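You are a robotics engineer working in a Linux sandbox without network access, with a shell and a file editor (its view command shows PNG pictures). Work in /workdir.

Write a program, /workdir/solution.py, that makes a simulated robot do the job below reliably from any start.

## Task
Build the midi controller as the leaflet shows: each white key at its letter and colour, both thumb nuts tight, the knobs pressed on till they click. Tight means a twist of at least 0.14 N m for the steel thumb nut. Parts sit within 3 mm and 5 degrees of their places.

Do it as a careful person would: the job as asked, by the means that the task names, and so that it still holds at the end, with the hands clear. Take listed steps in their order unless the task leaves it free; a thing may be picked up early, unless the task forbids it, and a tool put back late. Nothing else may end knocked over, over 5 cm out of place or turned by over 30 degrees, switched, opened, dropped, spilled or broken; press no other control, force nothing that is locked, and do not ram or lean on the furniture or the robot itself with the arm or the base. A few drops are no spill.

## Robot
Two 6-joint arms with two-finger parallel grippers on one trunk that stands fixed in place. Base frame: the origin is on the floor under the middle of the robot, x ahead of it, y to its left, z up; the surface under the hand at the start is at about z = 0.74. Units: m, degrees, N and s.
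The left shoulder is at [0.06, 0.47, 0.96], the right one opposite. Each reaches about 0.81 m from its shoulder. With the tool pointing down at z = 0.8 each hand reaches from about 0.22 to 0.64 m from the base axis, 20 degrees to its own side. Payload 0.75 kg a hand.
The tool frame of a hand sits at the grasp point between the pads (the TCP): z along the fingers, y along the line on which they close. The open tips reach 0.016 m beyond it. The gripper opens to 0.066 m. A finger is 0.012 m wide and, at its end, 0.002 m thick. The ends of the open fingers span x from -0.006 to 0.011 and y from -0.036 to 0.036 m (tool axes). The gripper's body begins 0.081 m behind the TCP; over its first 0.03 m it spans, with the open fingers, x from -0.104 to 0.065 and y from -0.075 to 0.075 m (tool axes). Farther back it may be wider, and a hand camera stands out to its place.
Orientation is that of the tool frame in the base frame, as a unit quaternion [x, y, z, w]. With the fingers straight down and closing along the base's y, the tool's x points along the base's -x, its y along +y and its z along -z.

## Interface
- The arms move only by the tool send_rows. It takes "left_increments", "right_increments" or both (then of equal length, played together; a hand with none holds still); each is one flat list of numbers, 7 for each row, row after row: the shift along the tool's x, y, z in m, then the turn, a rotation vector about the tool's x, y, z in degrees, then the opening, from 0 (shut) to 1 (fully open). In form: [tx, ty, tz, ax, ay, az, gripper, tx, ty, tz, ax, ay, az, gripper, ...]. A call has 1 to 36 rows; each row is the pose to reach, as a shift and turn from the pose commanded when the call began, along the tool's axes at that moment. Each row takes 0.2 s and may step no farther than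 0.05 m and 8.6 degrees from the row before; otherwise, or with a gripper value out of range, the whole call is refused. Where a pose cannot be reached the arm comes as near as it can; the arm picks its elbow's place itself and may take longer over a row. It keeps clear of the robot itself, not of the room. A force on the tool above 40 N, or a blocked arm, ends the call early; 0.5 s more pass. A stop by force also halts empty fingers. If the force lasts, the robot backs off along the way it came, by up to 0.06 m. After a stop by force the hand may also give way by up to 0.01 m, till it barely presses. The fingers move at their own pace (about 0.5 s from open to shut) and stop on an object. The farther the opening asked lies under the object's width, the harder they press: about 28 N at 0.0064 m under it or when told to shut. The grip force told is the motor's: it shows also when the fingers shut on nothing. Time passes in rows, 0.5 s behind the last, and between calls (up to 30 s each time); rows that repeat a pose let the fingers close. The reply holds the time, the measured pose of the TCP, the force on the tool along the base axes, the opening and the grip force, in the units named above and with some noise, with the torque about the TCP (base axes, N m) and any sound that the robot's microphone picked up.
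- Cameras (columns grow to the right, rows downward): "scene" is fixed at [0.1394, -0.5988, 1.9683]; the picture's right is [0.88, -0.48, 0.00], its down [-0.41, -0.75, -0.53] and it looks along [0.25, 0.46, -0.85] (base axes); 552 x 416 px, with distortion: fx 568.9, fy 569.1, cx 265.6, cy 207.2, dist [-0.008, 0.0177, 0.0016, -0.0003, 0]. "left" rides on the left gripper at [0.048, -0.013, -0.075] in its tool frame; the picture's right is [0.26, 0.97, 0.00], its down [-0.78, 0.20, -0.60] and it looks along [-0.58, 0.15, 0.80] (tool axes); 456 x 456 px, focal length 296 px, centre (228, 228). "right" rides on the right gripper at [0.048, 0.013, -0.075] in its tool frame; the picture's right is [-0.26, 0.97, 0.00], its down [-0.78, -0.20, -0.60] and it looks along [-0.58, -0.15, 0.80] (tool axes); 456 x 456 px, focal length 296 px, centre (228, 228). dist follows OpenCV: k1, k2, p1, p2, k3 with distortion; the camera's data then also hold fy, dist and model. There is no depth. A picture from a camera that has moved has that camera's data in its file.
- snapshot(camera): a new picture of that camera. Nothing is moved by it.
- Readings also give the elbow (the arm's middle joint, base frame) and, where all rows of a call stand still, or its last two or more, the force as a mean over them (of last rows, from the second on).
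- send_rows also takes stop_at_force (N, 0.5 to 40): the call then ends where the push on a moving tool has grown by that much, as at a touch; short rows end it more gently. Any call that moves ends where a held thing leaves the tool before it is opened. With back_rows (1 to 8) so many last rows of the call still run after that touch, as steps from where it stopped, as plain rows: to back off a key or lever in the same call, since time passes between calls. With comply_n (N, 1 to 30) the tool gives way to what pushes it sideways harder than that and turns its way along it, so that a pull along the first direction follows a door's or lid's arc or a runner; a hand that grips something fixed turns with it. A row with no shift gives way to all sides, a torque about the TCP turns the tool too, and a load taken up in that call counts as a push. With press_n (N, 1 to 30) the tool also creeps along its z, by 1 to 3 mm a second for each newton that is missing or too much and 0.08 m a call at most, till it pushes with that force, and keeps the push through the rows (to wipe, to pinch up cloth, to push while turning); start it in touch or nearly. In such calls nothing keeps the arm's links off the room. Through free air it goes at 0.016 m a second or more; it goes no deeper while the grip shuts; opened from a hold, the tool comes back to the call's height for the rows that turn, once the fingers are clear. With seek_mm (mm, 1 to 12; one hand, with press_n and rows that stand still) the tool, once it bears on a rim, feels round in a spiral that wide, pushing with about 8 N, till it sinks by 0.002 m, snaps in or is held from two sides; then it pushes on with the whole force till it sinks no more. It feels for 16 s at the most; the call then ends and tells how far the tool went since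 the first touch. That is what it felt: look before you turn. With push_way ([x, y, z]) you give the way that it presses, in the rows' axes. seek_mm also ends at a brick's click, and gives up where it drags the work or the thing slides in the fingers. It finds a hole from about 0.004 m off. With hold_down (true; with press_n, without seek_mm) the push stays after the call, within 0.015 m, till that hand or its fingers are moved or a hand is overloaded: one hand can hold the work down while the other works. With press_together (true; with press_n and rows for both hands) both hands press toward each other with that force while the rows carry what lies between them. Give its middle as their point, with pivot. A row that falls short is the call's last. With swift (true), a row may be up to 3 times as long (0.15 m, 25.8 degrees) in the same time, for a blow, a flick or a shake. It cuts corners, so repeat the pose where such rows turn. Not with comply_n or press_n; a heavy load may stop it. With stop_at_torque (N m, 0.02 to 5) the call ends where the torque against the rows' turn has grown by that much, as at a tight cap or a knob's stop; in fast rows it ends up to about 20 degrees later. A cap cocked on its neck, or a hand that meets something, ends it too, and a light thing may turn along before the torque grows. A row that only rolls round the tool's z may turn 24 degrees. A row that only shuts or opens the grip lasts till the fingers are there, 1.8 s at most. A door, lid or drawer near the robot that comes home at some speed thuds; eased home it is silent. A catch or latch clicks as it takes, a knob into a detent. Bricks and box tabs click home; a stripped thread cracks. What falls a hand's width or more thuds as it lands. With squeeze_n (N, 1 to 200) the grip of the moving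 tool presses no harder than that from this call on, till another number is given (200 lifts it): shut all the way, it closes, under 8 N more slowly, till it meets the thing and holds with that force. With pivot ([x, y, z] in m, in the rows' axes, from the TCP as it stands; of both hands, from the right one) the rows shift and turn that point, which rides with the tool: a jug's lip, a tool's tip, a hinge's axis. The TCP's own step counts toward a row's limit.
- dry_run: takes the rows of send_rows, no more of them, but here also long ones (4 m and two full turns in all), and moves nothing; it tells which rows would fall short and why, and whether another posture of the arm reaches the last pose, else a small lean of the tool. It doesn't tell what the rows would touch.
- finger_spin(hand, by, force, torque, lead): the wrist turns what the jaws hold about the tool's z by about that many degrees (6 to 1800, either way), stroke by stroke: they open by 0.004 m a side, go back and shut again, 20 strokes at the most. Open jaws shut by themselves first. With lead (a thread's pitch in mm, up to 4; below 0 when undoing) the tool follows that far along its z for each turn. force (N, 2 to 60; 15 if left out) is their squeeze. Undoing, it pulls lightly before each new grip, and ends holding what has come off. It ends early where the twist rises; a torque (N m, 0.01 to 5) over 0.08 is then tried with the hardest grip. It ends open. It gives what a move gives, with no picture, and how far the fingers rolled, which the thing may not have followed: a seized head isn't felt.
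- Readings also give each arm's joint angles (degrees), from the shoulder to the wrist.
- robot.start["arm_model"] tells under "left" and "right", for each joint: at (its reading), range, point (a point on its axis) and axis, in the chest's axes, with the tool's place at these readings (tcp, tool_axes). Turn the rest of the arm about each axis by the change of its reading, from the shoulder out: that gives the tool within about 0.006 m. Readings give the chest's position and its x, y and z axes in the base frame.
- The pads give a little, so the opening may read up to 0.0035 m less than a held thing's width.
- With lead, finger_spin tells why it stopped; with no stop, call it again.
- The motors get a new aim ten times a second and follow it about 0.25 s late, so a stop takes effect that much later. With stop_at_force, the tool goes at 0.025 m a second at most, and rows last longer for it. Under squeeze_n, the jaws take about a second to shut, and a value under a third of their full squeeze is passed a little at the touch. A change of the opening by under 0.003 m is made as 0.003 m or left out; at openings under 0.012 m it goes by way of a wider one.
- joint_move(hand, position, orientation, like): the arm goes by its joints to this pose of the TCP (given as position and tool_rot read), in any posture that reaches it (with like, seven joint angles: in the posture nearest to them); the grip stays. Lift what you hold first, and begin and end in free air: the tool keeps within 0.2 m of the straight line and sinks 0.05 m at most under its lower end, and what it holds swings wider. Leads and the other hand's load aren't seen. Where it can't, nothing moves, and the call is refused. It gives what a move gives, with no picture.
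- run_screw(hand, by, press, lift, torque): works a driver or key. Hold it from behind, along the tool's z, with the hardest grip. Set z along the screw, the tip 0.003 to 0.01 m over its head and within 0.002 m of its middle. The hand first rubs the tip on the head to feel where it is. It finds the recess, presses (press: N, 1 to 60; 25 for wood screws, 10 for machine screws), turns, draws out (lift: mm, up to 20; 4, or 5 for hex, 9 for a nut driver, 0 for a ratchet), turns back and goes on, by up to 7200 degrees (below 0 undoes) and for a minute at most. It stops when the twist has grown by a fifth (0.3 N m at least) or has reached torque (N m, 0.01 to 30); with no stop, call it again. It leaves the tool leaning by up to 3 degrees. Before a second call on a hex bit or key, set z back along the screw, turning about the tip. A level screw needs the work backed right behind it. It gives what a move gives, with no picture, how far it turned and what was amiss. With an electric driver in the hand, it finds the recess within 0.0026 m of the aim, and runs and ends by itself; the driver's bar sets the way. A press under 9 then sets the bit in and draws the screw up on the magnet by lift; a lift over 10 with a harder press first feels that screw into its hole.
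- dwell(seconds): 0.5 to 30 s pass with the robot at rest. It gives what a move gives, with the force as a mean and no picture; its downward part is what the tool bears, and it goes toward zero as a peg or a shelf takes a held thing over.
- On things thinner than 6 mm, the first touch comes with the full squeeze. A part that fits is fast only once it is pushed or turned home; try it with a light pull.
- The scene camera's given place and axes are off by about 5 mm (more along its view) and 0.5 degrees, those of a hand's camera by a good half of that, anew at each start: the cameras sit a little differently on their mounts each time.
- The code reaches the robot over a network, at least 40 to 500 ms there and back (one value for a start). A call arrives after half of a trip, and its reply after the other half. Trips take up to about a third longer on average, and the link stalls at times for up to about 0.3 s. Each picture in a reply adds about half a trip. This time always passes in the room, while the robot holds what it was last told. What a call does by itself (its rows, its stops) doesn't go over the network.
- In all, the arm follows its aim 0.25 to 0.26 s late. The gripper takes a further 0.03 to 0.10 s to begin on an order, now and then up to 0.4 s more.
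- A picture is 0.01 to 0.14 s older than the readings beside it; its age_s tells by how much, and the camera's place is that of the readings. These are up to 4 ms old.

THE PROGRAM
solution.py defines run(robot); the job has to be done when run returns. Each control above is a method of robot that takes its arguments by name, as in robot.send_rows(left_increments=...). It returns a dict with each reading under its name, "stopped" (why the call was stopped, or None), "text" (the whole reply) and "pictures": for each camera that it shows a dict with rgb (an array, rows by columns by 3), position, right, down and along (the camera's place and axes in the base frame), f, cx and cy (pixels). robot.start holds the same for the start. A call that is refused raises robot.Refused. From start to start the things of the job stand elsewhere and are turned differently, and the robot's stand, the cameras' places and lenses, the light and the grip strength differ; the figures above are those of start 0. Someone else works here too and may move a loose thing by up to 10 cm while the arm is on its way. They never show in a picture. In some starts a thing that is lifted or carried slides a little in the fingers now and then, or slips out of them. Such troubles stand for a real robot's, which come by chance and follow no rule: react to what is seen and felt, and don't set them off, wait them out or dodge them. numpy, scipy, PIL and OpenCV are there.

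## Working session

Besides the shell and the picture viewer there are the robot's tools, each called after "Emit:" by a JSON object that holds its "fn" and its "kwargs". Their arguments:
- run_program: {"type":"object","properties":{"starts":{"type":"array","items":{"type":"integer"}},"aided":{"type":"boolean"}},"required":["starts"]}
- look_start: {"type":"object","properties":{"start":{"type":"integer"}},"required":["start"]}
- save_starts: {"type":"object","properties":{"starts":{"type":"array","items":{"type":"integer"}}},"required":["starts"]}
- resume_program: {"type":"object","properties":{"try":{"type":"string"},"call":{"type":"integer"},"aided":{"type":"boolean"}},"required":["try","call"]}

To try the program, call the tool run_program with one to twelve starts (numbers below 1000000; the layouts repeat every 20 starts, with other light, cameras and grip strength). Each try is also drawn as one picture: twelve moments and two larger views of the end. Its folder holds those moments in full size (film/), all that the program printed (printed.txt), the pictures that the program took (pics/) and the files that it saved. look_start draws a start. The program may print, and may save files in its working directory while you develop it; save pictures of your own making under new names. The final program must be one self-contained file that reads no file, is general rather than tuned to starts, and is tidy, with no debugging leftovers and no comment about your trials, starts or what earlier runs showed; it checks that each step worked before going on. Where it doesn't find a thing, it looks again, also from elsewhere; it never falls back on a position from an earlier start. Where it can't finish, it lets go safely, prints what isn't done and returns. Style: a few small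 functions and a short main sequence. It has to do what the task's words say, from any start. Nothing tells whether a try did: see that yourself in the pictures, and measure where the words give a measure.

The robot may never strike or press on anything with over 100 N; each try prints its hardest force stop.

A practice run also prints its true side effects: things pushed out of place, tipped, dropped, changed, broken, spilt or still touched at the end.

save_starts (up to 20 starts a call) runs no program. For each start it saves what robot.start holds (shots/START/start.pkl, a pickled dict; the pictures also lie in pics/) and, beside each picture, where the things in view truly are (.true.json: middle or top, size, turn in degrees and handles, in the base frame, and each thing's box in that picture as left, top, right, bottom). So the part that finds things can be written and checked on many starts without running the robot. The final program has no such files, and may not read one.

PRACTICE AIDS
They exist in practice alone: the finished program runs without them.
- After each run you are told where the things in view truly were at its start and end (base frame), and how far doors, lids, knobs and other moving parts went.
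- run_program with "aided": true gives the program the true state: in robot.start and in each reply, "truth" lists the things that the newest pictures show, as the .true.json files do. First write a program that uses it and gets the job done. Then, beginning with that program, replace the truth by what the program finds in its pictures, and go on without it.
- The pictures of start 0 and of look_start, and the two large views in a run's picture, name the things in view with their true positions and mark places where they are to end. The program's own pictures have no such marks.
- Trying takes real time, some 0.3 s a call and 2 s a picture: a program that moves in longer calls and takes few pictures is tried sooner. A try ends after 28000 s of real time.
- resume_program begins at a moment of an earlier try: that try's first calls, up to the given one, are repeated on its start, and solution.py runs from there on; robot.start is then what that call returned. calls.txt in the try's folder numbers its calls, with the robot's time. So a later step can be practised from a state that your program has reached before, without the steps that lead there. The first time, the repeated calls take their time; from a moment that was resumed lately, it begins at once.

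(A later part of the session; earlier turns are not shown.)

```bash
cd /workdir && cat src/h_hands.py src/h_hands2.py src/i_job.py
```

```text
# ---------------------------------------------------------------- taking and placing

PADS = shift(2.4, 0, 12)
TIPS = [(2.4, -10, 16.5), (2.4, 10, 16.5)]


def vantage(goal):
    """A pose from which the camera shows what the fingers would have at goal."""
    return shift(z=40) @ goal @ shift(z=-30)


def see_case(bench, view, part=None):
    """Corrects the case's pose by a view of it. Returns whether it was there."""
    (shape, T), *others = bench.others(part)
    if part is not None:
        others.append((part.shape, view.tool @ view.arm.in_hand if part is view.arm.held else part.T))
    level = shift(*T[:2, 3], MAT_Z) @ turn('z', heading(T))
    for span in (0, 12):
        found = fit([view], shape, slide(view, shape, level, span, 4, others) if span else level, level, (5, 5, 1.5, 0.4, 0.4, 2), others, (10, 5, 3, 2))
        log('  case', round(found.share, 2), int(found.count), gap(T, found.T))  # DEV
        if found.share > 0.55 and found.count > 25:
            bench.case = found.T
            return True
    return False


def locate_case(bench, arm, part=None):
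    """Looks for the case from above."""
    for dy in (0, 100, -100):
        for view in look_down(arm, bench.case[:3, 3] + (0, dy, 0), 300):
            if see_case(bench, view, part):
                return
            bench.case = getattr(spot_case(view, bench.others(part)[0][0]), 'T', bench.case)
            if see_case(bench, view, part):
                return
    raise Stuck('the case is not to be seen')


def see_held(view):
    """Corrects the pose of the held part, which the pads leave free to slide and to pivot between them."""
    arm, best = view.arm, Fit(None)
    prior = view.tool @ arm.in_hand
    for x, z, pitch in sorted(itertools.product((0, -5, 5), (0, 5), (0, -7, 7)), key=norm):
        start = view.tool @ PADS @ shift(x, 0, z) @ turn('y', pitch) @ inv(PADS) @ arm.in_hand
        found = fit([view], arm.held.shape, start, start, (2, 0.4, 2, 0.7, 3, 0.5), (), (10, 5, 3, 2), inv(arm.in_hand) @ PADS)
        if found.share > best.share + 0.08 * (best.T is not None):
            best = found
        if best.share > 0.7:
            break
    log('  held', round(best.share, 2), int(best.count), None if best.T is None else gap(PADS, inv(view.tool) @ best.T @ inv(arm.in_hand) @ PADS), 'w', round(arm.opening, 1))  # DEV
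    if abs(arm.opening - arm.width) > 3.6:
        raise Mishap(f'the {arm.held.name} is no longer in the fingers')
    if best.share > 0.4:
        arm.in_hand = inv(view.tool) @ best.T
    return view.tool @ arm.in_hand


def levelled(part, T):
    """T without the slight roll or lean that a fit leaves in a thing which lies flat."""
    axis = min((1, 2), key=lambda k: abs(T[2, k]))
    lean = np.degrees(np.arccos(abs(T[2, 2]).clip(0, 1)))
    if part.round and lean < 20:
        now, due = T[:3, 2], (0, 0, np.sign(T[2, 2]))
    elif abs(T[2, axis]) < 0.1 or part.round and lean > 75:
        now = T[:3, 2 if part.round else axis]
        due = unit(now * (1, 1, 0))
    else:
        return T
    middle = pose(at=apply(T, part.middle))
    return middle @ pose(Rotation.align_vectors([due], [now])[0].as_matrix()) @ inv(middle) @ T


def see_part(bench, view, part, spread=(6, 6, 2, 3, 2, 6)):
    """Fits the part near where it is thought to be."""
    others = bench.others(part)
    spread = spread[:5] + (0.01,) if part.round else spread
    fits = [fit([view], part.shape, T, part.T, spread, others, (8, 4, 3, 2)) for T in (part.T, slide(view, part.shape, part.T, 8, 0.1 if part.round else 6, others))]
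    found = max(fits, key=lambda found: found.share)
    found.score = found.share * min(1, found.count / 15) * colour_match(part, found.T, [view], others)
    log('  part', part.name, round(found.score, 2), round(found.share, 2), int(found.count), gap(part.T, found.T))  # DEV
    return found


def close_on(arm, goal, width):
    """Brings the fingers down round something of this width at goal and shuts them."""
    arm.grip = width + 7
    arm.follow(arm.line(shift(z=32) @ goal), rest=1)
    arm.glide(shift(z=-16) @ arm.settle(shift(z=16) @ goal, TIPS, 1.2))
    arm.set_grip(0)
    log('  grip', round(arm.opening, 1), gap(goal, arm.tool()))  # DEV
    if abs(arm.opening - width) > 3.6:
        arm.set_grip(width + 7)
        raise Mishap('the fingers missed')


def fetch(bench, arm, part, grip):
    part.T = stance(bench, arm, part, grip.T, grip.width, part.T)[1]
    arm.grip = FULL_OPENING
    arm.travel(vantage(part.T @ grip.T))
    view = arm.look()
    found = see_part(bench, view, part)
    shot(view, [(part.shape, found.T)], 'fetch ' + part.name)  # DEV
    if found.score < 0.35:
        raise Mishap(f'the {part.name} is not where it was')
    part.T = levelled(part, found.T)
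    close_on(arm, shift(z=-2 * (part.kind == 'strip')) @ part.T @ grip.T, grip.width)
    slip = gap(grip.T @ PADS, inv(part.T) @ arm.tool() @ PADS) * (1, 0, 1, 0, 1, 0)
    arm.held, arm.width, arm.in_hand = part, arm.opening, PADS @ inv(grip.T @ PADS @ step(slip))
    bench.vacate(part)
    arm.rise(35)


def let_go(arm):
    """Opens the fingers a little and takes them away to where the camera shows the part."""
    part, tool = arm.held, arm.tool()
    part.T, arm.held = tool @ arm.in_hand, None
    arm.set_grip(arm.width + 7)
    arm.glide(shift(z=20) @ tool)
    arm.grip = FULL_OPENING
    arm.follow(arm.line(vantage(tool)), rest=2)


def set_down(bench, arm, spot):
    part = arm.held
    spot = stance(bench, arm, part, inv(arm.in_hand), arm.width, spot, 6)[1]
    if spot is None:
        raise Mishap(f'the {part.name} cannot be put down as it is held')
    arm.travel(shift(z=35) @ spot @ inv(arm.in_hand))
    see_held(arm.look())
    goal = spot @ inv(arm.in_hand)
    arm.glide(shift(z=-8.5) @ arm.settle(shift(z=8) @ goal, TIPS, 2.5))
    let_go(arm)
    part.T = spot
    view = arm.look()
    part.T = levelled(part, see_part(bench, view, part).T)
    shot(view, [(part.shape, part.T)], 'down ' + part.name)  # DEV


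def way_in(bench, arm, part):
    """The part's poses in the case's frame from just over its pins down to where it is let go."""
    end = stance(bench, arm, part, inv(arm.in_hand), arm.width, bench.case @ part.seat, part.drop + 3)[1]
    if end is None:
        raise Mishap(f'the {part.name} cannot be put in as it is held')
    end = inv(bench.case) @ end
    seat = shift(z=part.seat[2, 3] - end[2, 3]) @ end
    end = shift(z=max(end[2, 3] - seat[2, 3], part.proud - 1)) @ seat
    if part.kind != 'strip':
        return [shift(z=part.entry + z) @ seat for z in (2.5, -2.5)] + [end]
    low = min((-1, 1), key=lambda s: stretch(arm.side, bench.case @ seat @ turn('y', 12 * s) @ inv(arm.in_hand)))
    ways = [[seat @ shift(0.5 * s * (tilt > 5), 0, z + 94 * np.sin(np.radians(tilt))) @ turn('y', tilt * s)
             for tilt, z in ((12, 16), (12, 3), (9, 2), (6, 2), (3, 2))] + [end] for s in (low, -low)]
    return next((way for way in ways if bench.clear(hand_shape(round(arm.width)), bench.case @ way[1] @ inv(arm.in_hand), part)), ways[0])


def lower_in(bench, arm, part, offset):
    """Lines the held part up over its seat and lowers it. Returns whether it went down."""
    arm.travel(shift(z=22) @ bench.case @ way_in(bench, arm, part)[0] @ inv(arm.in_hand), MAT_Z + 75)
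    for again in (False, True):
        view = arm.look()
        see_held(view)
        if not see_case(bench, view, part):
            shot(view, [bench.others(part)[0], (part.shape, view.tool @ arm.in_hand)], 'LOST ' + part.name)  # DEV
            locate_case(bench, arm, part)
            return False
        way = [bench.case @ shift(*offset) @ T for T in way_in(bench, arm, part)]
        holes = apply(arm.in_hand, part.holes)
        miss = apply(view.tool, holes) - apply(way[0], part.holes)
        log('  miss', miss.ravel())  # DEV
        shot(view, [bench.others(part)[0], (part.shape, view.tool @ arm.in_hand)], 'hover ' + part.name)  # DEV
        if not again or norm(miss * (1, 1, 0.3)).max() > 0.7:
            aim = arm.settle(way[0] @ inv(arm.in_hand), holes, 0.55)
    trim = aim @ arm.in_hand @ inv(way[0])
    for T in way[1:]:
        arm.glide(pose(at=apply(trim, way[0][:3, 3]) - way[0][:3, 3]) @ pose(trim[:3, :3] @ T[:3, :3], T[:3, 3]) @ inv(arm.in_hand))
        log('  sink', (apply(arm.tool(), holes) - apply(T, part.holes)).ravel(), arm.force)  # DEV
    view = arm.look()
    miss = apply(see_held(view), part.holes) - apply(way[-1], part.holes)
    log('  end', miss.ravel(), 'drop', (inv(bench.case) @ way[-1])[2, 3] - part.seat[2, 3])  # DEV
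    shot(view, [bench.others(part)[0], (part.shape, view.tool @ arm.in_hand)], 'end ' + part.name)  # DEV
    return miss[:, 2].max() < 4.5


def install(bench, arm):
    part = arm.held
    for offset in ((0, 0), (0, 0), (1.2, 0), (-1.2, 0), (0, 1.2), (0, -1.2)):
        if lower_in(bench, arm, part, offset):
            break
        arm.rise(15)
    else:
        raise Mishap(f'the {part.name} does not go down')
    let_go(arm)
    inspect(bench, arm, part)


def inspect(bench, arm, part):
    """Sees whether the part is in its seat, and else where it is."""
    views = [arm.look()]
    for again in (False, True):
        if again:
            views += look_down(arm, apply(part.T, part.middle), 190)
        see_case(bench, views[-1], part)
        seat = bench.case @ part.seat
        start = seat @ shift(z=part.proud)
        play = 1.5 if part.kind == 'strip' else 0.7
        found = fit(views[-1:], part.shape, start, start, (0.7, play, 5, 1.5, 0.5 if part.round else 3, 0.5), bench.others(part), (8, 5, 3, 2))
        miss = apply(inv(seat) @ found.T, part.holes) - part.holes
        part.seated = found.share > 0.5 and found.count > 12 and abs(miss[:, :2]).max() < 2.2 and miss[:, 2].max() < 2.5 + part.proud
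        log('  seated', part.seated, round(found.share, 2), int(found.count), miss.ravel())  # DEV
        shot(views[-1], [bench.others(part)[0], (part.shape, found.T)], 'in ' + part.name)  # DEV
        if part.seated:
            part.T = found.T
            return
    fits = [refine(part, views, T, bench.others(part)) for T in (part.T, found.T)]
    part.T = max(fits, key=lambda found: found.score).T
    log('  lies', [round(found.score, 2) for found in fits], gap(seat, part.T))  # DEV


# ---------------------------------------------------------------- nuts and knobs


def best_stroke(bench, nut):
    """The arm and the longest run of tool poses, in the nut's seat, that turn it clockwise."""
    seat, runs = bench.case @ nut.seat, []
    for arm, pitch, flip in itertools.product(bench.arms, range(0, 46, 5), (0, 1)):
        grip = Grip((0, 0, 7), 20, pitch, flip).T @ shift(2.4 * (pitch == 0))
        run = []
        for yaw in range(360, -360, -10):
            tool = turn('z', yaw) @ grip
            q = arm.joints(seat @ tool)
            fine = arm.reaches(seat @ tool, 8) and abs(q[3]) < 60 and q[4] > 20 and abs(q[5]) < 160 and bench.clear(hand_shape(28), seat @ tool, nut)
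            run = (run if run and abs(q[5] - arm.joints(seat @ run[-1])[5]) < 90 else []) + [tool] if fine else []
            runs.append((min(len(run), 19) - pitch / 10, arm, run[-19:]))
    return max(runs, key=lambda run: run[0])[1:]


def tighten(bench, nut):
    arm, stroke = best_stroke(bench, nut)
    log('STROKE', arm.side, len(stroke), stroke[0][:3, 2], arm.joints(bench.case @ nut.seat @ stroke[0]), arm.joints(bench.case @ nut.seat @ stroke[-1]))  # DEV
    arm.grip = 40
    bench.use(arm).travel(shift(z=40) @ bench.case @ nut.seat @ stroke[0])
    see_case(bench, arm.look(), nut)
    arm.grip = 28
    arm.follow(arm.line(bench.case @ nut.seat @ stroke[0], 8))
    for k in range(40):
        seat = bench.case @ nut.seat
        arm.glide(seat @ stroke[0])
        centre = apply(inv(stroke[0]), (0, 0, 10))
        log('  at', apply(inv(seat) @ arm.tool(), centre))
        arm.set_grip(0)
        ms = []
        for j in range(1, len(stroke), 3):
            arm.follow([arm.joints(seat @ tool) for tool in stroke[j:j + 3]])
            M = np.array(arm.reply[arm.side + '_moment'])
            ms.append((round(M[2], 2), round((arm.q - inverse(arm.side, arm.commanded))[5], 2)))
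            if abs(ms[-1][1]) > 2.5:
                break
        log('  stroke', k, round(arm.opening, 1), np.array(ms).T.tolist(), apply(inv(seat) @ arm.tool(), centre), arm.force)
        arm.set_grip(28)
        arm.follow([arm.joints(seat @ tool) for tool in stroke[j::-1]])
        if k % 2 == 1 or abs(ms[-1][1]) > 2.5:
            view = arm.look()
            see_case(bench, view, nut)
            start = bench.case @ nut.seat @ shift(z=2)
            found = fit([view], nut.shape, start, start, (0.5, 0.5, 5, 0.5, 0.5, 0.1), bench.others(nut), (8, 5, 3, 2))
            log('  nut', round(found.share, 2), gap(bench.case @ nut.seat, found.T)[:3])
            nut.T = found.T
            shot(view, [bench.others(nut)[0], (nut.shape, found.T)], 'turn %d' % k)  # DEV
        if abs(ms[-1][1]) > 2.5 or k * len(stroke) > 230:
            break
    arm.rise(40)
    nut.done = True


def press(bench, knob):
    seat = bench.case @ knob.seat @ shift(z=4)
    options = holds(bench, knob, seat)
    arm, grip = min(options, key=options.get)
    goal = stance(bench, arm, knob, grip.T, 18, seat)[1] @ grip.T
    arm.grip = 40
    bench.use(arm).travel(shift(z=40) @ goal)
    close_on(arm, goal, 18)
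    centre = apply(inv(goal), seat[:3, 3])
    for force in (4, 8, 14, 20, 26):
        arm.follow([], rest=10, press_n=force, push_way=vector(-arm.commanded[2, :3]))
        log('  press', force, apply(inv(bench.case @ knob.seat) @ arm.tool(), centre), arm.force)
        arm.note(arm.reply, lost=True)
        if 'click' in arm.reply['text']:
            break
    arm.glide(arm.tool())
    arm.held, arm.width, arm.in_hand = knob, 18, inv(arm.tool()) @ seat
    let_go(arm)
    knob.proud = 0
    inspect(bench, arm, knob)
    knob.done = True
# ---------------------------------------------------------------- the job


def recover(bench, part):
    """After a mishap: frees the hands and finds the part again, unless it is still held."""
    for arm in bench.arms:
        if arm.held and abs(arm.opening - arm.width) > 3.6:
            arm.held.T, arm.held = arm.tool() @ arm.in_hand, None
        if not arm.parked:
            arm.rise(30)
    if not any(arm.held for arm in bench.arms):
        bench.find(part)


def carry(bench, part, move):
    arm, grip, spot = move
    log('MOVE', part.name, arm.side, grip.tips, grip.pitch, grip.flip, None if spot is None else (spot[:3, 3], round(heading(spot))), 't', arm.reply['clock'])  # DEV
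    fetch(bench, bench.use(arm), part, grip)
    if spot is None:
        install(bench, arm)
    else:
        set_down(bench, arm, spot)


def next_move(bench, part):
    move = plan_move(bench, part)
    if move is None or move[2] is not None:
        target = bench.case[:3, 3] - (150, 0, 0) if move is None else move[2][:3, 3]
        bench.map(look_down(bench.nearest_arm(target) if move is None else bench.use(move[0]), target))
        move = plan_move(bench, part)
    if move is None:
        raise Stuck(f'there is no way to bring the {part.name} to its place')
    return move


def advance(bench, part):
    """One move on the part's way to its seat."""
    holder = next((arm for arm in bench.arms if arm.held), None)
    if holder:
        held = Grip((0, 0, 0), holder.width, 0, 0)
        held.T = inv(holder.in_hand)
        move = stopover(bench, holder.held, [{(holder, held): 0}], lambda at: norm(at - holder.tool()[:3, 3]) / 100)
        if move is None:
            raise Stuck(f'there is no room to put the {holder.held.name} down')
        set_down(bench, holder, move[2])
    elif part.T is None:
        bench.find(part)
    else:
        carry(bench, part, next_move(bench, part))


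def persist(bench, part, action, done, tries=12):
    """Repeats an action on the part till it is done, getting over mishaps."""
    upset = False
    for _ in range(tries):
        if done():
            return
        try:
            upset, step_due = False, recover if upset else action
            step_due(bench, part)
        except Mishap as mishap:
            log('MISHAP', mishap)  # DEV
            upset = True
    if not done():
        raise Stuck(f'the {part.name} would not go in')


def draw_case(bench):
    """Draws the case toward the robot by its front bar, so that the hands reach its back."""
    far = np.mean([(inv(arm.base) @ bench.home)[0, 3] for arm in bench.arms]) - 480
    target = bench.home @ shift(-np.clip(far, 0, 36))
    if far < 8:
        return
    rail = next(part for part in bench.parts if part.kind == 'rail')
    bar = turn('z', 90) @ shift(0, 81.15, 12)
    grips = [(arm, bar @ Grip((0, 0, 0), 12.5, pitch, flip).T, abs(pitch)) for arm in bench.arms for pitch in range(-30, 31, 6) for flip in (0, 1)]
    arm, tool, _ = min(grips, key=lambda g: g[2] / 30 + strain(stretch(g[0].side, inv(g[0].base) @ bench.case @ g[1])) + abs(g[0].joints(bench.case @ g[1])[5]) / 200)
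    if rail.T is not None and (CASE.touches(rail.shape, inv(target) @ rail.T, 3) or hand_shape(19).touches(rail.shape, inv(target @ tool) @ rail.T, 1)):
        carry(bench, rail, plan_aside(bench, rail))
    bench.use(arm).travel(vantage(bench.case @ tool))
    see_case(bench, arm.look())
    close_on(arm, bench.case @ tool, 12.5)
    aim = bench.case @ tool
    for _ in range(10):
        miss = (target @ tool - arm.tool())[:3, 3]
        if norm(miss[:2]) < 3:
            break
        aim = shift(*miss[:2] * min(0.8, 11 / norm(miss[:2]))) @ aim
        arm.glide(aim)
        log('  pull', gap(target @ tool, arm.tool()), arm.force)  # DEV
    arm.glide(arm.tool())
    bench.case = arm.tool() @ inv(tool)
    arm.set_grip(18)
    arm.rise(30)
    arm.grip = FULL_OPENING
    locate_case(bench, arm)
    log('  drawn', gap(bench.home, bench.case))  # DEV
```

```bash
cd /workdir && cat src/b_vision.py src/f_find.py
```

```text
# ---------------------------------------------------------------- fitting models to pictures

FOCAL, CENTRE, SIZE = 295.9, 228.0, 456
FINGER = [[(7.3, 0, 16.5), (-2.8, 0, 16.5), (7.3, 1.5, 16.5), (20.6, 28.5, -45), (-24, 2, -45), (-24, 28, -45), (12, 5, -45)],
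          [(27, 6, -45), (27.5, 24, -44.5), (32, 6, -53), (32, 24, -53), (-30, 2, -75), (-30, 60, -75), (20, 42, -45),
           (22, 6, -68), (22, 50, -68)]]


class Shape:
    """A rigid thing: convex blocks that hide what is behind them, and the edges that a camera sees of it."""

    def __init__(self):
        self.blocks, self.corners, self.rods = [], [], []
        self.edges, self.skin = np.zeros((0, 12)), np.zeros((0, 3))

    def hull(self, corners):
        hull = ConvexHull(corners)
        self.corners.append(hull.points)
        self.blocks.append(np.unique(hull.equations.round(6), axis=0))
        pairs = {tuple(sorted(pair)) for face in hull.simplices for pair in itertools.combinations(face, 2)}
        lines = [np.linspace(a, b, 2 + int(norm(b - a) / 8)) for a, b in hull.points[np.array(list(pairs))]]
        self.skin = np.unique(np.vstack([self.skin, *lines]), axis=0)

    def block(self, outline, z0, z1):
        self.hull(np.r_[lifted(outline, z0), lifted(outline, z1)])

    def edge(self, a, b, contrast=(0, 0, 0), spacing=2.5, facing=(0, 0, 0)):
        """contrast: the colour on the left of a -> b less the one on its right; zero takes any edge.
        With facing, the edge counts only when it is seen from that side."""
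        a, b = np.array(a, float), np.array(b, float)
        n = max(1, int(norm(b - a) / spacing))
        along = (np.arange(n)[:, None] + 1) / (n + 1)
        self.edges = np.r_[self.edges, np.c_[a + along * (b - a), np.tile(np.r_[unit(b - a), unit(contrast), facing], (n, 1))]]

    def loop(self, outline, z, contrast=(0, 0, 0), spacing=2.5):
        corners = lifted(outline, z)
        for a, b in zip(corners, np.roll(corners, -1, 0)):
            self.edge(a, b, contrast, spacing)

    def walls(self, outline, z0, z1, spacing=4):
        """The foot and the upright edges of a prism."""
        corners = lifted(outline, z0)
        for a, b in zip(corners, np.roll(corners, -1, 0)):
            self.edge(a, b, spacing=spacing, facing=np.cross(unit(b - a), (0, 0, 1)) - (0, 0, 0.25))
            if len(corners) < 10:
                self.edge(a, a + (0, 0, z1 - z0))

    def drum(self, radius, z0, z1, x=0, y=0):
        self.block(circle(x, y, radius), z0, z1)
        self.loop(circle(x, y, radius + 0.1, 24), z1)
        self.walls(circle(x, y, radius + 0.1, 24), z0, z1)
        self.rods.append((x, y, radius, z0, z1))

    def join(self, other, T):
        for corners in other.corners:
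            self.hull(apply(T, corners))
        place, direction, contrast, facing = np.hsplit(other.edges, 4)
        self.edges = np.r_[self.edges, np.c_[apply(T, place), direction @ T[:3, :3].T, contrast, facing @ T[:3, :3].T]]

    def outline(self, eye):
        """Edge samples (place, direction, contrast) as they are seen from eye, with the flanks of round rods."""
        rows = [self.edges[((eye - self.edges[:, :3]) * self.edges[:, 9:]).sum(1) >= 0, :9]]
        for x, y, radius, z0, z1 in self.rods:
            to = eye[:2] - (x, y)
            if norm(to) > 2 * radius:
                z = np.arange(z0 + 1, z1 - 0.5, 1.5)
                for s in (-1, 1):
                    a = np.arctan2(to[1], to[0]) + s * np.arccos(radius / norm(to))
                    row = np.tile(np.r_[x + radius * np.cos(a), y + radius * np.sin(a), 0, 0, 0, s, 0, 0, 0], (len(z), 1))
                    row[:, 2] = z
                    rows.append(row)
        rows = np.vstack(rows)
        ray = unit(eye - rows[:, :3])
        rows[abs(ray[:, 2]) < 0.2, 6:] = 0
        return rows[abs((ray * rows[:, 3:6]).sum(1)) < 0.93]

    def contains(self, points, swell=0):
        return np.any([(points @ planes[:, :3].T + planes[:, 3]).max(1) < swell for planes in self.blocks], axis=0)

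    def touches(self, other, T, margin):
        """Whether the other shape, standing at T in this one's frame, comes within margin."""
        for a, points in ((self, apply(T, other.skin)), (other, apply(inv(T), self.skin))):
            points = points[((points > a.skin.min(0) - margin) & (points < a.skin.max(0) + margin)).all(1)]
            if len(points) and a.contains(points, margin).any():
                return True
        return False

    def hides(self, eye, points, swell=-0.15):
        hidden = np.zeros(len(points), bool)
        for planes in self.blocks:
            near = planes[:, :3] @ eye + planes[:, 3] - swell
            far = points @ planes[:, :3].T + planes[:, 3] - swell
            cut = near / np.where(abs(near - far) < 1e-9, 1e-9, near - far)
            enter = np.where(near > 0, np.where(far < 0, cut, 2), 0).max(1)
            leave = np.where((near <= 0) & (far > 0), cut, 1).min(1)
            hidden |= enter < leave
        return hidden


def pixel(points):
    return CENTRE + FOCAL * points[..., :2] / np.maximum(points[..., 2:], 1)


def finger_mask(mount, opening, margin):
    mask = np.zeros((SIZE, SIZE), np.uint8)
    for piece, s in itertools.product(FINGER, (-1, 1)):
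        corners = (np.array(piece) + (0, opening / 2, 0)) * (1, s, 1)
        cv2.fillConvexPoly(mask, cv2.convexHull(pixel(apply(inv(mount), corners)).round().astype(np.int32)), 1)
    return cv2.dilate(mask, cv2.getStructuringElement(cv2.MORPH_ELLIPSE, (2 * margin + 1,) * 2)) > 0


class View:
    """A picture with the camera's pose and the pixels that the fingers cover."""

    def __init__(self, rgb, camera, covered):
        self.rgb, self.camera, self.covered = rgb.astype(np.float32), camera, covered
        self.smooth, self.tints = cv2.GaussianBlur(self.rgb, (0, 0), 0.7), None

    def colours(self, uv, image=None):
        flat = np.ascontiguousarray(uv.reshape(len(uv), -1, 2), np.float32)
        found = cv2.remap(self.smooth if image is None else image, flat, None, cv2.INTER_LINEAR, borderMode=cv2.BORDER_REPLICATE)
        return found.reshape(uv.shape[:-1] + (-1,))

    def shows(self, points, others=()):
        """Which of these points (base frame) are in the picture, clear of the fingers and of other things."""
        local = apply(inv(self.camera), points)
        uv = pixel(local)
        ok = (local[:, 2] > 20) & (abs(uv - CENTRE).max(1) < CENTRE - 4)
        ok[ok] = ~self.covered[tuple(uv[ok].round().astype(int).T[::-1])]
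        for shape, T in others:
            ok[ok] = ~shape.hides(apply(inv(T), self.camera[:3, 3]), apply(inv(T), points[ok]), 1.0)
        return ok

    def edges(self, shape, T, others=()):
        """The shape's edge samples that should be visible when it stands at T."""
        eye = apply(inv(T), self.camera[:3, 3])
        rows = shape.outline(eye)
        rows = rows[self.shows(apply(T, rows[:, :3]), others)]
        return rows[~shape.hides(eye, rows[:, :3])]

    def project(self, rows, T):
        """Pixels of edge samples, their normals toward the edge's left, and how the pixels move with a step of T."""
        M = inv(self.camera) @ T
        local = apply(M, rows[:, :3])
        uv = pixel(local)
        slope = np.concatenate([np.broadcast_to(np.eye(2), (len(rows), 2, 2)), -(local[:, :2] / local[:, 2:])[..., None]], 2)
        slope = slope @ M[:3, :3] * (FOCAL / local[:, 2, None, None])
        tangent = unit(np.einsum('nij,nj->ni', slope, rows[:, 3:6]))
        motion = np.concatenate([slope, np.cross(rows[:, None, :3], slope) * np.pi / 180], 2)
        return uv, tangent[:, ::-1] * (1, -1), motion


def strength(change, level, contrast):
    """How well a change of colour across an edge matches the expected contrast, from 0 to 1."""
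    size = np.where(contrast.any(-1), (change * contrast).sum(-1), norm(change))
    return np.maximum(size, 0) / (level + 30)


def edge_candidates(view, uv, normal, contrast, reach):
    """Offsets and weights of the colour steps within reach pixels to both sides of each edge sample."""
    s = np.arange(-reach - 2, reach + 3.0)
    line = uv[:, None] + s[:, None] * normal[:, None]
    profile = sum(view.colours(line + k * normal[:, None, ::-1] * (1, -1)) for k in (-1.5, 0, 1.5)) / 3
    change = (profile[:, 2:] - profile[:, :-2]) / 2
    size = strength(change, 0, contrast[:, None])
    a, b, c = size[:, :-2], size[:, 1:-1], size[:, 2:]
    offset = s[2:-2] + np.clip((c - a) / (2 * np.maximum(2 * b - a - c, 1e-6)), -0.5, 0.5)
    b = b * 30 / (profile[:, 2:-2].mean(2) + 30)
    return offset, ((size[:, 1:-1] >= a) & (size[:, 1:-1] > c)) * b ** 2 / (b ** 2 + 0.05 ** 2)


def slide(view, shape, T, span, swing, others=()):
    """Coarse search: the shift within span and the turn within swing, both level, at which most edges match."""
    rows = view.edges(shape, T, others)
    if len(rows) < 10:
        return T
    rows = rows[::1 + len(rows) // 160]
    uv, normal, motion = view.project(rows, T)
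    level = T[:3, :3].T
    scale = [norm(motion[:, :, :3] @ level[:, 0]).mean(), norm(motion[:, :, 3:] @ level[:, 2]).max()]
    pitch = max(2.0, span * scale[0] / 10)
    blurred = cv2.GaussianBlur(view.rgb, (0, 0), 0.6 * pitch)
    table = np.dstack([np.gradient(blurred, axis=1) * pitch, np.gradient(blurred, axis=0) * pitch, blurred.mean(2)])
    table[view.covered, :6] = 0
    grid = [np.linspace(-r, r, 2 * int(np.ceil(r * k / pitch)) + 1) for r, k in ((span, scale[0]), (swing, scale[1] / 1.5))]
    best = (-1, None)
    for angle in grid[1]:
        moves = np.array([np.r_[level @ (x, y, 0), level[:, 2] * angle] for x in grid[0] for y in grid[0]])
        at = np.clip(uv + np.einsum('nij,kj->kni', motion, moves), 0, SIZE - 1).round().astype(int)
        found = table[at[..., 1], at[..., 0]]
        size = strength(found[..., :3] * normal[:, :1] + found[..., 3:6] * normal[:, 1:], found[..., 6], rows[:, 6:])
        score = (size / (size + 0.15)).mean(1)
        if score.max() > best[0]:
            best = (score.max(), moves[score.argmax()])
    return T @ step(best[1])


class Fit:
    """A fitted pose, the share and number of edge samples that agree with it, and its information matrix."""

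    def __init__(self, T, share=0.0, count=0, info=np.zeros((6, 6))):
        self.T, self.share, self.count, self.info, self.score = T, share, count, info, 0.0


def edge_terms(view, shape, T, others, reach):
    rows = view.edges(shape, T, others)
    if not len(rows):
        return np.zeros((0, 6)), *np.zeros((2, 0, 2 * reach + 3))
    uv, normal, motion = view.project(rows, T)
    return np.einsum('ni,nij->nj', normal, motion), *edge_candidates(view, uv, normal, rows[:, 6:], reach + 1)


def fit(views, shape, T, prior, spread, others=(), reaches=(8, 4, 2), pivot=np.eye(4)):
    """Moves T till the shape's edges lie on those of the pictures; spread tells how far it may stray from prior,
    along and about the axes of pivot, a pose in the shape's frame."""
    loose = np.array([gap(pivot, step(0.01 * x) @ pivot) * 100 for x in np.eye(6)]) / spread
    hold = loose @ loose.T
    for reach in reaches:
        J, offset, weight = map(np.vstack, zip(*[edge_terms(view, shape, T, others, reach) for view in views]))
        if len(J) < 8:
            return Fit(T)
        x, start, each = np.zeros(6), gap(prior, T), np.arange(len(J))
        for width in reach * np.array([0.8, 0.6, 0.45, 0.35]):
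            miss = offset - (J @ x)[:, None]
            match = weight / (1 + (miss / width) ** 2) ** 2
            pick = match.argmax(1)
            w = match[each, pick] * 0.25
            info = J.T @ (J * w[:, None])
            x = np.linalg.solve(info + hold, J.T @ (w * offset[each, pick]) - hold @ start)
        T = T @ step(x)
    agree = (weight * (abs(offset - (J @ x)[:, None]) < 1.2)).max(1)
    result = Fit(T, agree.mean(), agree.sum(), info)
    result.soft = w.mean() * 4  # DEV
    return result


# ---------------------------------------------------------------- finding things

# Hues against the mat: log(red / green) and log(blue / green).
HUES = {'mat': (0, 0), 'grey': (0.12, 0.11), 'wood': (0.32, -0.29), 'cheek': (0.38, -0.05), 'felt': (1.3, 0.15),
        'blue': (-0.16, 0.32), 'orange': (0.72, -1.05), 'green': (-0.7, -0.6)}
CELL = 2.0
GRID = np.dstack(np.meshgrid(np.arange(180, 800, CELL), np.arange(-700, 700, CELL), indexing='ij'))


def tint(view):
    """The picture as two hues and a brightness, all against the mat's colour."""
    if view.tints is None:
        logs = np.log((cv2.GaussianBlur(view.rgb, (0, 0), 1.0) + 4) / (view.arm.mat_colour + 4))
        view.tints = np.dstack([logs[..., 0] - logs[..., 1], logs[..., 2] - logs[..., 1], logs.mean(2)]).astype(np.float32)
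    return view.tints


def colour_masks(tints):
    nearest = norm(tints[..., None, :2] - np.array(list(HUES.values()), np.float32)).argmin(-1)
    masks = {name: nearest == k for k, name in enumerate(HUES)}
    masks['bare'] = masks['mat'] | masks['wood'] | masks['cheek']
    masks['mat'] = masks['mat'] & (tints[..., 2] > -0.7)
    masks['white'] = masks['grey'] & (tints[..., 2] > 0.2)
    masks['black'] = masks['grey'] & (tints[..., 2] < 0.1) | (tints[..., 2] < -0.85)
    masks['strip'] = masks['grey'] & (tints[..., 2] > -0.4) | masks['green']
    masks['table'] = (masks['wood'] | masks['cheek']) & (tints[..., 2] > -0.7)
    masks['steel'] = masks['grey'] & (tints[..., 2] > -1.1)
    masks['orange'] = masks['orange'] | (tints[..., 0] > 0.45) & (tints[..., 1] < -0.45)
    return masks


def floor_plan(views, z):
    """Colour masks of the table from above at height z, each spot from the view that shows it most steeply."""
    points = lifted(GRID.reshape(-1, 2), z)
    tints, best = np.zeros((len(points), 3), np.float32), np.full(len(points), 0.55)
    for view in views:
        steep = unit(view.camera[:3, 3] - points)[:, 2] * view.shows(points)
        uv = pixel(apply(inv(view.camera), points)).reshape(GRID.shape)
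        better = steep > best
        tints[better], best[better] = view.colours(uv, tint(view)).reshape(-1, 3)[better], steep[better]
    seen = (best > 0.55).reshape(GRID.shape[:2])
    return {name: mask & seen for name, mask in colour_masks(tints.reshape(seen.shape + (3,))).items()} | {'seen': seen}


def stencil(length, width, yaw):
    r = int(np.hypot(length, width) / 2 / CELL) + 6
    x, y = np.meshgrid(*[np.arange(-r, r + 1) * CELL] * 2, indexing='ij')
    c, s = np.cos(np.radians(yaw)), np.sin(np.radians(yaw))
    return np.maximum(abs(c * x + s * y) - length / 2, abs(c * y - s * x) - width / 2)


def bars(mask, clutter, length, width, count):
    """Level poses of the patches in mask that look most like a bar of that size without clutter round it, best first."""
    best, angle = np.zeros(mask.shape, np.float32), np.zeros(mask.shape)
    for yaw in np.arange(0, 180, np.clip(600 / length, 4, 45)):
        outside = stencil(length, width, yaw)
        core, rim = outside <= 0, (outside > 5) & (outside < 12)
        score = cv2.filter2D(mask.astype(np.float32), -1, core / core.sum()) - cv2.filter2D(clutter.astype(np.float32), -1, rim / rim.sum())
        angle[score > best] = yaw
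        best = np.maximum(best, score)
    found = []
    while len(found) < count and best.max() > 0.2:
        i = np.unravel_index(best.argmax(), best.shape)
        found.append(shift(*GRID[i]) @ turn('z', angle[i]))
        local = abs((GRID - GRID[i]) @ found[-1][:2, :2])
        best[(local[..., 0] < 0.6 * length + 4) & (local[..., 1] < 0.6 * width + 6)] = 0
    return found


def best_views(views, points, others, count):
    """The views that show these points best: whole, near and from above."""
    def worth(view):
        to = view.camera[:3, 3] - points.mean(0)
        return view.shows(points, others).mean() ** 2 * (0.3 + unit(to)[2]) / norm(to)
    near = [(worth(view), k) for k, view in enumerate(views) if norm(view.camera[:3, 3] - points.mean(0)) < 480]
    return [views[k] for value, k in sorted(near, reverse=True)[:count] if value > 0.25 * max(near)[0] > 0]


def tints_at(views, points, others):
    found = [view.colours(pixel(apply(inv(view.camera), points))[None], tint(view))[0][view.shows(points, others)] for view in views]
    return np.vstack(found)


def colour_match(part, T, views, others):
    """How well the colours agree with the part at T, from 0 to 1; a white key's label has to be its own."""
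    tints = tints_at(views, apply(T, part.inside), others)
    if not len(tints):
        return 0
    match = min(1, colour_masks(tints)['grey' if part.kind == 'white' else part.colour].mean() / (0.4 if part.kind == 'nut' else 0.75))
    around = apply(T, part.middle + (part.corners - part.middle) * (1 + 18 / np.ptp(part.corners, axis=0)))
    around = tints_at(views, lifted(np.r_[around, (around + np.roll(around, 1, 0)) / 2][:, :2], around[:, 2].min() + 9), [*others, (part.shape, T)])
    if len(around) > 10:
        match *= min(1, colour_masks(around)['bare'].mean() / 0.45)
    if part.kind == 'strip':
        board = tints_at(views, apply(T, [(x, y, 2) for x in range(-85, 86, 10) for y in (-8.7, 8.7)]), others)
        match *= len(board) and np.mean(board[:, 0] < -0.15) > 0.3
    if part.kind == 'white':
        match *= np.percentile(tints[:, 2], 75) > 0.2
        label = tints_at(views, apply(T, [(x, y, 15) for x in (-61, -58, -55) for y in (-4.4, 4.4)]), others) if T[2, 2] > 0.7 else ()
        if len(label) > 2:
            hue = unit(np.median(label[:, :2], 0) - HUES['grey'])
            nearest = max(WHITE_KEYS, key=lambda letter: hue @ unit(np.array(WHITE_KEYS[letter][1]) - HUES['grey']))
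            match *= 1 if nearest + ' key' == part.name else 0.3
    return match


def refine(part, views, T, others, span=8, swing=8):
    """Fits the part near T. The result's score tells how surely it is there."""
    views = best_views(views, apply(T, part.inside), others, 3)
    if not views:
        return Fit(T)
    T = slide(views[0], part.shape, T, span, 0.1 if part.round else swing, others)
    found = fit(views, part.shape, T, T, (8, 8, 8, 12, 6 + 6 * part.round, 8), others, (7, 4, 3, 2))
    found.score = found.share * min(1, found.count / 40) * colour_match(part, found.T, views, others)
    return found


def resting(part, rest, ground):
    """The part turned by rest, with its middle over the origin and its lowest point at height ground."""
    return shift(*-apply(rest, part.middle)[:2], ground - apply(rest, part.corners)[:, 2].min()) @ rest


def identify(part, views, spots, others, ground):
    """The best fit of the part at these level spots. An unusual way of lying has to fit clearly better."""
    best = Fit(None)
    for rests, odds in RESTS[part.round]:
        if best.score > 0.85 * odds:
            break
        for spot, rest in itertools.product(spots, rests):
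            for yaw in (0,) if part.round and abs(rest[2, 2]) > 0.99 else (0, 180):
                found = refine(part, views, spot @ turn('z', yaw) @ resting(part, rest, ground[tuple(cells(spot[:2, 3]))]), others)
                found.score *= odds
                best = max(best, found, key=lambda f: f.score)
    return best


def search(part, views, plan, others, ground):
    vacant = heights(others, 3) == 0
    floor = (ground == 0) & plan['black']
    mask, clutter = plan[part.colour] & vacant & ~floor, ~plan['bare'] & vacant & ~floor
    size = np.ptp(part.corners, axis=0) * (0.8 if part.kind == 'nut' else 1)
    spots = bars(mask, clutter, size[0], size[1] * (0.75 if part.kind in ('white', 'strip') else 1.1), 10 if part.kind == 'white' else 6)
    return identify(part, views, spots, others, np.maximum(ground, TABLE_Z))


def cells(points):
    return np.clip(((points[..., :2] - GRID[0, 0]) / CELL).round().astype(int), 0, np.array(GRID.shape[:2]) - 1)


def heights(things, margin=0):
    """The tops of these (shape, pose) pairs on the plan's grid; zero where there is none."""
    top = np.zeros(GRID.shape[:2], np.float32)
    blocks = [apply(T, corners) for shape, T in things for corners in shape.corners]
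    for corners in sorted(blocks, key=lambda corners: corners[:, 2].max()):
        hull = cv2.convexHull(cells(corners)[:, ::-1].astype(np.int32))
        cv2.fillConvexPoly(top, hull, float(corners[:, 2].max()))
        if margin:
            cv2.polylines(top, [hull], True, float(corners[:, 2].max()), int(2 * margin / CELL))
    return top


def ground_plan(views):
    """Heights of the table and the mat on the plan's grid; zero where there is no table."""
    def solid(name, z):
        return cv2.morphologyEx(floor_plan(views, z)[name].astype(np.uint8), cv2.MORPH_OPEN, np.ones((5, 5), np.uint8))
    labels, stats = cv2.connectedComponentsWithStats(cv2.dilate(solid('mat', MAT_Z), np.ones((3, 3), np.uint8)))[1:3]
    large = np.isin(labels, 1 + np.flatnonzero(stats[1:, cv2.CC_STAT_AREA] > 0.2 * stats[1:, cv2.CC_STAT_AREA].max()))
    box = cv2.boxPoints(cv2.minAreaRect(np.argwhere(large)[:, ::-1].astype(np.int32))).round().astype(np.int32)
    mat = cv2.fillConvexPoly(np.zeros(large.shape, np.uint8), box, 1)
    table = cv2.morphologyEx(solid('table', TABLE_Z) | mat, cv2.MORPH_CLOSE, np.ones((21, 21), np.uint8))
    return np.where(mat, MAT_Z, table * TABLE_Z).astype(np.float32)


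def spot_case(view, shape=CASE):
    """Finds the case in one picture by a wooden cheek, wherever it stands."""
    best = Fit(None)
    cheek = floor_plan([view], MAT_Z + 32)['cheek']
    for bar, yaw, side in itertools.product(bars(cheek, cheek, 165, 26, 3), (0, 180), (-1, 1)):
        T = shift(z=MAT_Z) @ bar @ turn('z', yaw) @ shift(4.5, STUD_Y * side)
        found = fit([view], shape, slide(view, shape, T, 30, 9), T, (30, 30, 20, 6, 6, 8), (), (14, 8, 5, 3, 2))
        if found.count * found.share > best.count * best.share:
            best = found
    return best if best.share > 0.6 and best.count > 150 else None


# ---------------------------------------------------------------- calibration


def solve_errors(arm, sightings, case):
    def misses(error):
        base, mount, zero = arm.corrections(error)
        return np.r_[np.hstack([weight @ gap(seen, inv(base @ forward(arm.side, q + zero) @ mount) @ case)
                                for q, seen, weight in sightings]), error / ERROR_SPREAD]
    solved = least_squares(misses, np.zeros(18), loss='soft_l1', f_scale=2, x_scale=ERROR_SPREAD)
    arm.base, arm.mount, arm.zero = arm.corrections(solved.x)
    arm.error = solved.x  # DEV
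    return np.sqrt(np.mean(solved.fun ** 2))


def sighting(view, found):
    spread = np.linalg.inv(found.info + 1e-3 * np.eye(6)) + np.diag([0.1, 0.1, 0.1, 0.03, 0.03, 0.03]) ** 2
    return view.q, inv(view.camera) @ found.T, np.linalg.cholesky(np.linalg.inv(spread)).T


def mat_colour(view, case):
    """The mat's colour: its brightness beside the case, and its hue as it follows from the case's grey hinge bed."""
    def median(points):
        return np.median(view.colours(pixel(apply(inv(view.camera) @ case, points))[None])[0][view.shows(apply(case, points))], axis=0)
    ring = median(lifted([(x, y) for x in range(-115, 111, 10) for y in range(-135, 136, 10) if abs(x + 5) > 95 or abs(y) > 130], 0))
    bed = (median(lifted([(54, y) for y in range(-85, 86, 2)], 19.4)) + 4) / np.exp([HUES['grey'][0], 0, HUES['grey'][1]])
    return bed / bed.mean() * (ring.mean() + 4) - 4


def first_sight(arm):
    for x, y in ((510, 30), (510, -100), (510, 200), (380, 30), (510, 380), (380, 250)):
        poses = viewpoints(arm, (x, -y * SIGN[arm.side], MAT_Z), 340, MAT_Z + 150, rolls=(0,))
        if poses:
            arm.travel(min(poses, key=lambda p: p[0])[1], MAT_Z + 150)
            view = arm.look()
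            found = spot_case(view)
            if found:
                return view, found
    raise Stuck('the case is not to be seen')


def calibrate(arm, case=None):
    """Looks at the case with the wrist in many postures and solves for the arm's errors. Returns the case's pose."""
    view, found = first_sight(arm)
    if case is None:
        case = shift(*found.T[:2, 3], MAT_Z) @ turn('z', heading(found.T))
    sightings, colours = [sighting(view, found)], []
    solve_errors(arm, sightings, case)
    for k, roll in enumerate((0, 35, 70, 105, 60, 10, -35, -70, -110, -150, -175, -190)):
        poses = viewpoints(arm, case[:3, 3] + (0, 0, 20), (250, 215)[k % 2], MAT_Z + 100, rolls=(-roll * SIGN[arm.side],))
        if not poses:
            continue
        arm.travel(min(poses, key=lambda p: p[0] / 100 + p[1][:2, 2] @ (np.cos(2.4 * k), np.sin(2.4 * k)))[1], MAT_Z + 100)
        view = arm.look()
        found = fit([view], CASE, slide(view, CASE, case, 20 if len(sightings) < 5 else 8, 4), case, (20, 20, 20, 4, 4, 4), (), (12, 6, 3, 2))
        log(k, arm.q.round(), round(found.share, 2), int(found.count), gap(case, found.T).round(1))  # DEV
        if found.share > 0.65 and found.count > 150:
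            sightings.append(sighting(view, found))
            colours.append(mat_colour(view, found.T))
            misfit = solve_errors(arm, sightings[len(sightings) > 3:], case)
    log('calibrated', len(sightings), round(misfit, 2), arm.error.round(1))  # DEV
    arm.mat_colour, arm.margin = np.nanmedian(colours, 0), 6
    return case


def look_down(arm, target, distance=280, rolls=(0,)):
    """A picture of target from as straight above as the arm can get, if it can."""
    poses = viewpoints(arm, target, distance, MAT_Z + distance / 2, rolls)
    if not poses:
        return []
    arm.grip = 0 if arm.held else FULL_OPENING
    arm.travel(min(poses, key=lambda p: p[0] + max(0, p[1][0, 3] - 520))[1], MAT_Z + distance / 2)
    return [arm.look()]


def survey(arm, home, offset=0):
    """Pictures of the arm's half of the table."""
    spots = [(x, y) for x, way in ((30, 1), (-110, -1), (-240, 1)) for y in (20, 230, 440)[::way]]
    return [view for x, y in spots for view in look_down(arm, home[:3, 3] + (x + offset, -(y + 1.5 * offset) * SIGN[arm.side], 0))]
```

```bash
cd /workdir && cat dev/m3.py dev/mk.sh dev/mkr.sh dev/devtools.py dev/lg.sh dev/sh.py dev/ed.py; ls runs | tail -20
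```

```text
def run(robot):
    b=dev_bench(robot);st=which(robot);log('start',st)
    parts=b.parts[14:] if st in(0,3,4,11) else b.parts[:14]
    try:
        if b.home is None:
            b.survey();checkpoint(b,'survey')
            draw_case(b);checkpoint(b,'drawn')
        for p in parts:
            try:
                if not p.seated:
                    persist(b,p,advance,lambda:p.seated,6);checkpoint(b,p.name)
                if p.round and not p.done:
                    persist(b,p,tighten if p.kind=='nut' else press,lambda:p.done,3);checkpoint(b,p.name+' done')
            except Stuck as e:
                print('STUCK',e);log('STUCK',e);checkpoint(b,'stuck '+p.name)
                if any(a.held for a in b.arms) or p.kind=='rail': break
            if b.robot.n>560: break
    except Exception as e:
        import traceback;print(traceback.format_exc()[-700:])
    print([p.name[:2] for p in b.parts if p.seated],b.robot.n);checkpoint(b,'end')
#!/bin/bash
# usage: mk.sh main.py  -> solution.py from src/*.py (without the z_ main) plus main
cd /workdir; cat src/[a-y]_*.py dev/devtools.py "$1" > solution.py; python3 -m py_compile solution.py
#!/bin/bash
# usage: mkr.sh main.py run:checkpoint ... ; prints the calls to resume from
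cd /workdir; m=$1; shift; python3 - "$@" <<'P' > /tmp/state.py
import sys,glob,pickle,zlib,base64
S=[]
for a in sys.argv[1:]:
    r,t=a.split(':');d=glob.glob('/workdir/runs/'+r)[0];S.append(pickle.load(open(f'{d}/ck_{t}.pkl','rb')));print(d.split('/')[-1],S[-1]['n'],file=sys.stderr)
print('STATES=pickle.loads(zlib.decompress(base64.b64decode(%r)))'%base64.b64encode(zlib.compress(pickle.dumps(S))))
P
cat src/[a-y]_*.py dev/devtools.py /tmp/state.py "$m" > solution.py; python3 -m py_compile solution.py
import pickle,time,base64,zlib
np.set_printoptions(suppress=True,precision=2,linewidth=170)
def pack(v): return dict(rgb=v.rgb.astype(np.uint8),camera=v.camera,covered=np.packbits(v.covered),q=v.q,tool=v.tool,side=v.arm.side,mat=v.arm.mat_colour,mount=v.arm.mount)
def save(name,x): pickle.dump(x,open(name+'.pkl','wb'))
SHOTS=[]
def shot(view,items,tag=''):
    im=cv2.resize((255*(view.rgb/255)**0.7).astype(np.uint8),None,fx=1.5,fy=1.5,interpolation=cv2.INTER_CUBIC)
    for k,(shape,T) in enumerate(items):
        rows=view.edges(shape,T,[o for o in items if o[0] is not shape])
        if len(rows):
            for p in (view.project(rows,T)[0]+0.5)*1.5-0.5: cv2.circle(im,tuple((p*16).round().astype(int)),10,[(0,255,255),(255,255,0),(255,0,255),(0,255,0)][k%4],-1,cv2.LINE_AA,4)
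    cv2.putText(im,tag,(5,20),0,0.6,(255,255,0),2);SHOTS.append(tag);save('v%03d'%len(SHOTS),pack(view)|dict(rgb=cv2.imencode('.png',view.rgb.astype(np.uint8))[1],items=[T for _,T in items],tag=tag,opening=view.arm.opening,in_hand=view.arm.in_hand,truth=view.arm.robot.truth));log('  shot',len(SHOTS),tag);cv2.imwrite('s%03d.jpg'%len(SHOTS),im[...,::-1],[1,88])
LOGF=open('log.txt','w') if __name__!='__main__' else None
def log(*a): print(*a,file=LOGF,flush=True)

class Counted:
    """Counts calls; keeps truth."""
    def __init__(s,robot,n=0,start=None): s.robot,s.n,s.start,s.Refused,s.truth,s.last,s.clock=robot,n,start or robot.start,robot.Refused,None,None,0
    def __getattr__(s,name):
        def f(**k):
            s.n+=1;r=getattr(s.robot,name)(**k);s.last=name;s.clock=r.get('clock')
            extra=[l for l in r['text'].split('\n') if not l.startswith(('left_','right_','clock','chest')) and name!='snapshot' and 'joints allow' not in l]
            if extra: log('  SAID',s.n,extra)
            if name=='snapshot': s.truth=r.get('truth')
            return r
        return f
ARMKEYS='camera_bias base mount zero margin mat_colour grip in_hand width parked commanded planned synced q opening force'.split()
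def checkpoint(b,tag):
    d=dict(n=b.robot.n,case=b.case,home=b.home,ground=b.ground,bare=b.bare,parts=[{k:v for k,v in vars(p).items() if k in('T','seated','absent','done')} for p in b.parts],
           arms=[{k:getattr(a,k) for k in ARMKEYS}|dict(held=a.held and b.parts.index(a.held),reply={k:v for k,v in a.reply.items() if k not in('pictures','truth','arm_model')}) for a in b.arms])
    save('ck_'+tag.replace(' ','_').replace('#','s'),d);save('trace',TRACE);log('CHECKPOINT',tag,b.robot.n,'cpu',round(time.process_time()))
def dev_bench(robot):
    if 'STATES' not in globals() or robot.start['clock']<1: return Bench(Counted(robot))
    STATE=min(STATES,key=lambda S:abs(max(a['reply']['clock'] for a in S['arms'])-robot.start['clock'])+sum(norm(np.array(max((a['reply'] for a in S['arms']),key=lambda r:r['clock'])[s+'_joint angles'])-robot.start[s+'_joint angles']) for s in SIGN))
    st=dict(robot.start);st['pictures']={s:dict(right=[1,0,0],down=[0,1,0],along=[0,0,1],position=[0,0,0]) for s in SIGN};st['stopped']=None
    b=Bench(Counted(robot,STATE['n'],st))
    for k in('case','home','ground','bare'): setattr(b,k,STATE[k])
    for p,d in zip(b.parts,STATE['parts']): vars(p).update(d)
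    for a,d in zip(b.arms,STATE['arms']): vars(a).update(d);a.held=None if d['held'] is None else b.parts[d['held']]
    return b
TRACE=[]
def trace(a,kind,q):
    r=a.reply;s=a.side
    TRACE.append(dict(kind=kind,side=s,n=getattr(a.robot,'n',0),call=getattr(a.robot,'last',None),t=getattr(a.robot,'clock',0),q=q,aim=inverse(s,a.commanded) if hasattr(a,'commanded') else q,planned=getattr(a,'planned',q),F=a.force,M=r[s+'_moment'],w=a.opening,g=r[s+'_gripper_force']))
def said(a): return [l for l in a.reply['text'].split('\n') if not l.startswith(('left_','right_','clock','chest'))]
SIG={(0.3344, 0.1139, 0.9953): 0, (0.3335, 0.1171, 1.0508): 1, (0.2883, 0.015, 1.0469): 2, (0.2776, 0.0818, 1.0841): 3, (0.342, 0.0878, 1.0338): 4, (0.3756, 0.1818, 1.0033): 5, (0.3418, 0.0884, 1.0255): 6, (0.35, 0.0401, 0.9662): 7, (0.3459, 0.0703, 1.0095): 8, (0.3408, 0.0925, 1.0078): 9, (0.3715, 0.1916, 1.0103): 10, (0.3274, 0.1335, 1.0185): 11, (0.3791, 0.1758, 0.9992): 12, (0.2857, 0.042, 1.0352): 13, (0.3362, 0.1101, 1.0368): 14, (0.3455, 0.0722, 1.023): 15, (0.28, 0.0715, 1.0535): 16, (0.3472, 0.0633, 0.9918): 17, (0.3449, 0.0767, 1.0289): 18, (0.3511, 0.0257, 0.9658): 19}
def which(robot): return SIG[min(SIG,key=lambda s:norm(np.array(s)-robot.start["left_position"]))]
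#!/bin/bash
# lg.sh run from to
sed -n "/$2/,/$3/p" /workdir/runs/$1/log.txt | sed -E 's/array//g; s/np.float64//g; s/ +/ /g; s/\[ /[/g' | cut -c1-${5:-140} | head -${4:-60}
import sys,glob,cv2,numpy as np
# sh.py run [indices] [scale]
d=glob.glob(f'/workdir/runs/{sys.argv[1]}*')[0];fs=sorted(glob.glob(d+'/s[0-9]*.jpg'))
if len(sys.argv)>2 and sys.argv[2]!='-': fs=[d+'/s%03d.jpg'%i for i in eval(sys.argv[2])]
n=len(fs);c=1 if n==1 else 2 if n<=4 else 3 if n<=9 else 4;sz=min(684,1500//c)
ims=[cv2.resize(cv2.imread(f),(sz,sz),interpolation=cv2.INTER_AREA) for f in fs]
while len(ims)%c: ims.append(np.zeros_like(ims[0]))
cv2.imwrite('/workdir/v/a.png',np.vstack([np.hstack(ims[i:i+c]) for i in range(0,len(ims),c)]))
def sub(f,a,b):
    f='/workdir/src/'+[x for x in __import__('os').listdir('/workdir/src') if x.startswith(f+'_')][0] if len(f)==1 else f
    s=open(f).read(); assert s.count(a)==1,(f,s.count(a),a); open(f,'w').write(s.replace(a,b))
def between(f,a,z,b):
    f='/workdir/src/'+[x for x in __import__('os').listdir('/workdir/src') if x.startswith(f+'_')][0]
    s=open(f).read(); i=s.index(a); j=s.index(z,i+1) if z else len(s); open(f,'w').write(s[:i]+b+s[j:])
013_start1
014_start1
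015_start1
016_start1
017_start1
018_start2
019_start0
019_start1
019_start2
020_start2
021_start1
022_start2
023_start2
024_start0
024_start1
024_start11
024_start2
024_start3
024_start5
024_start7
```

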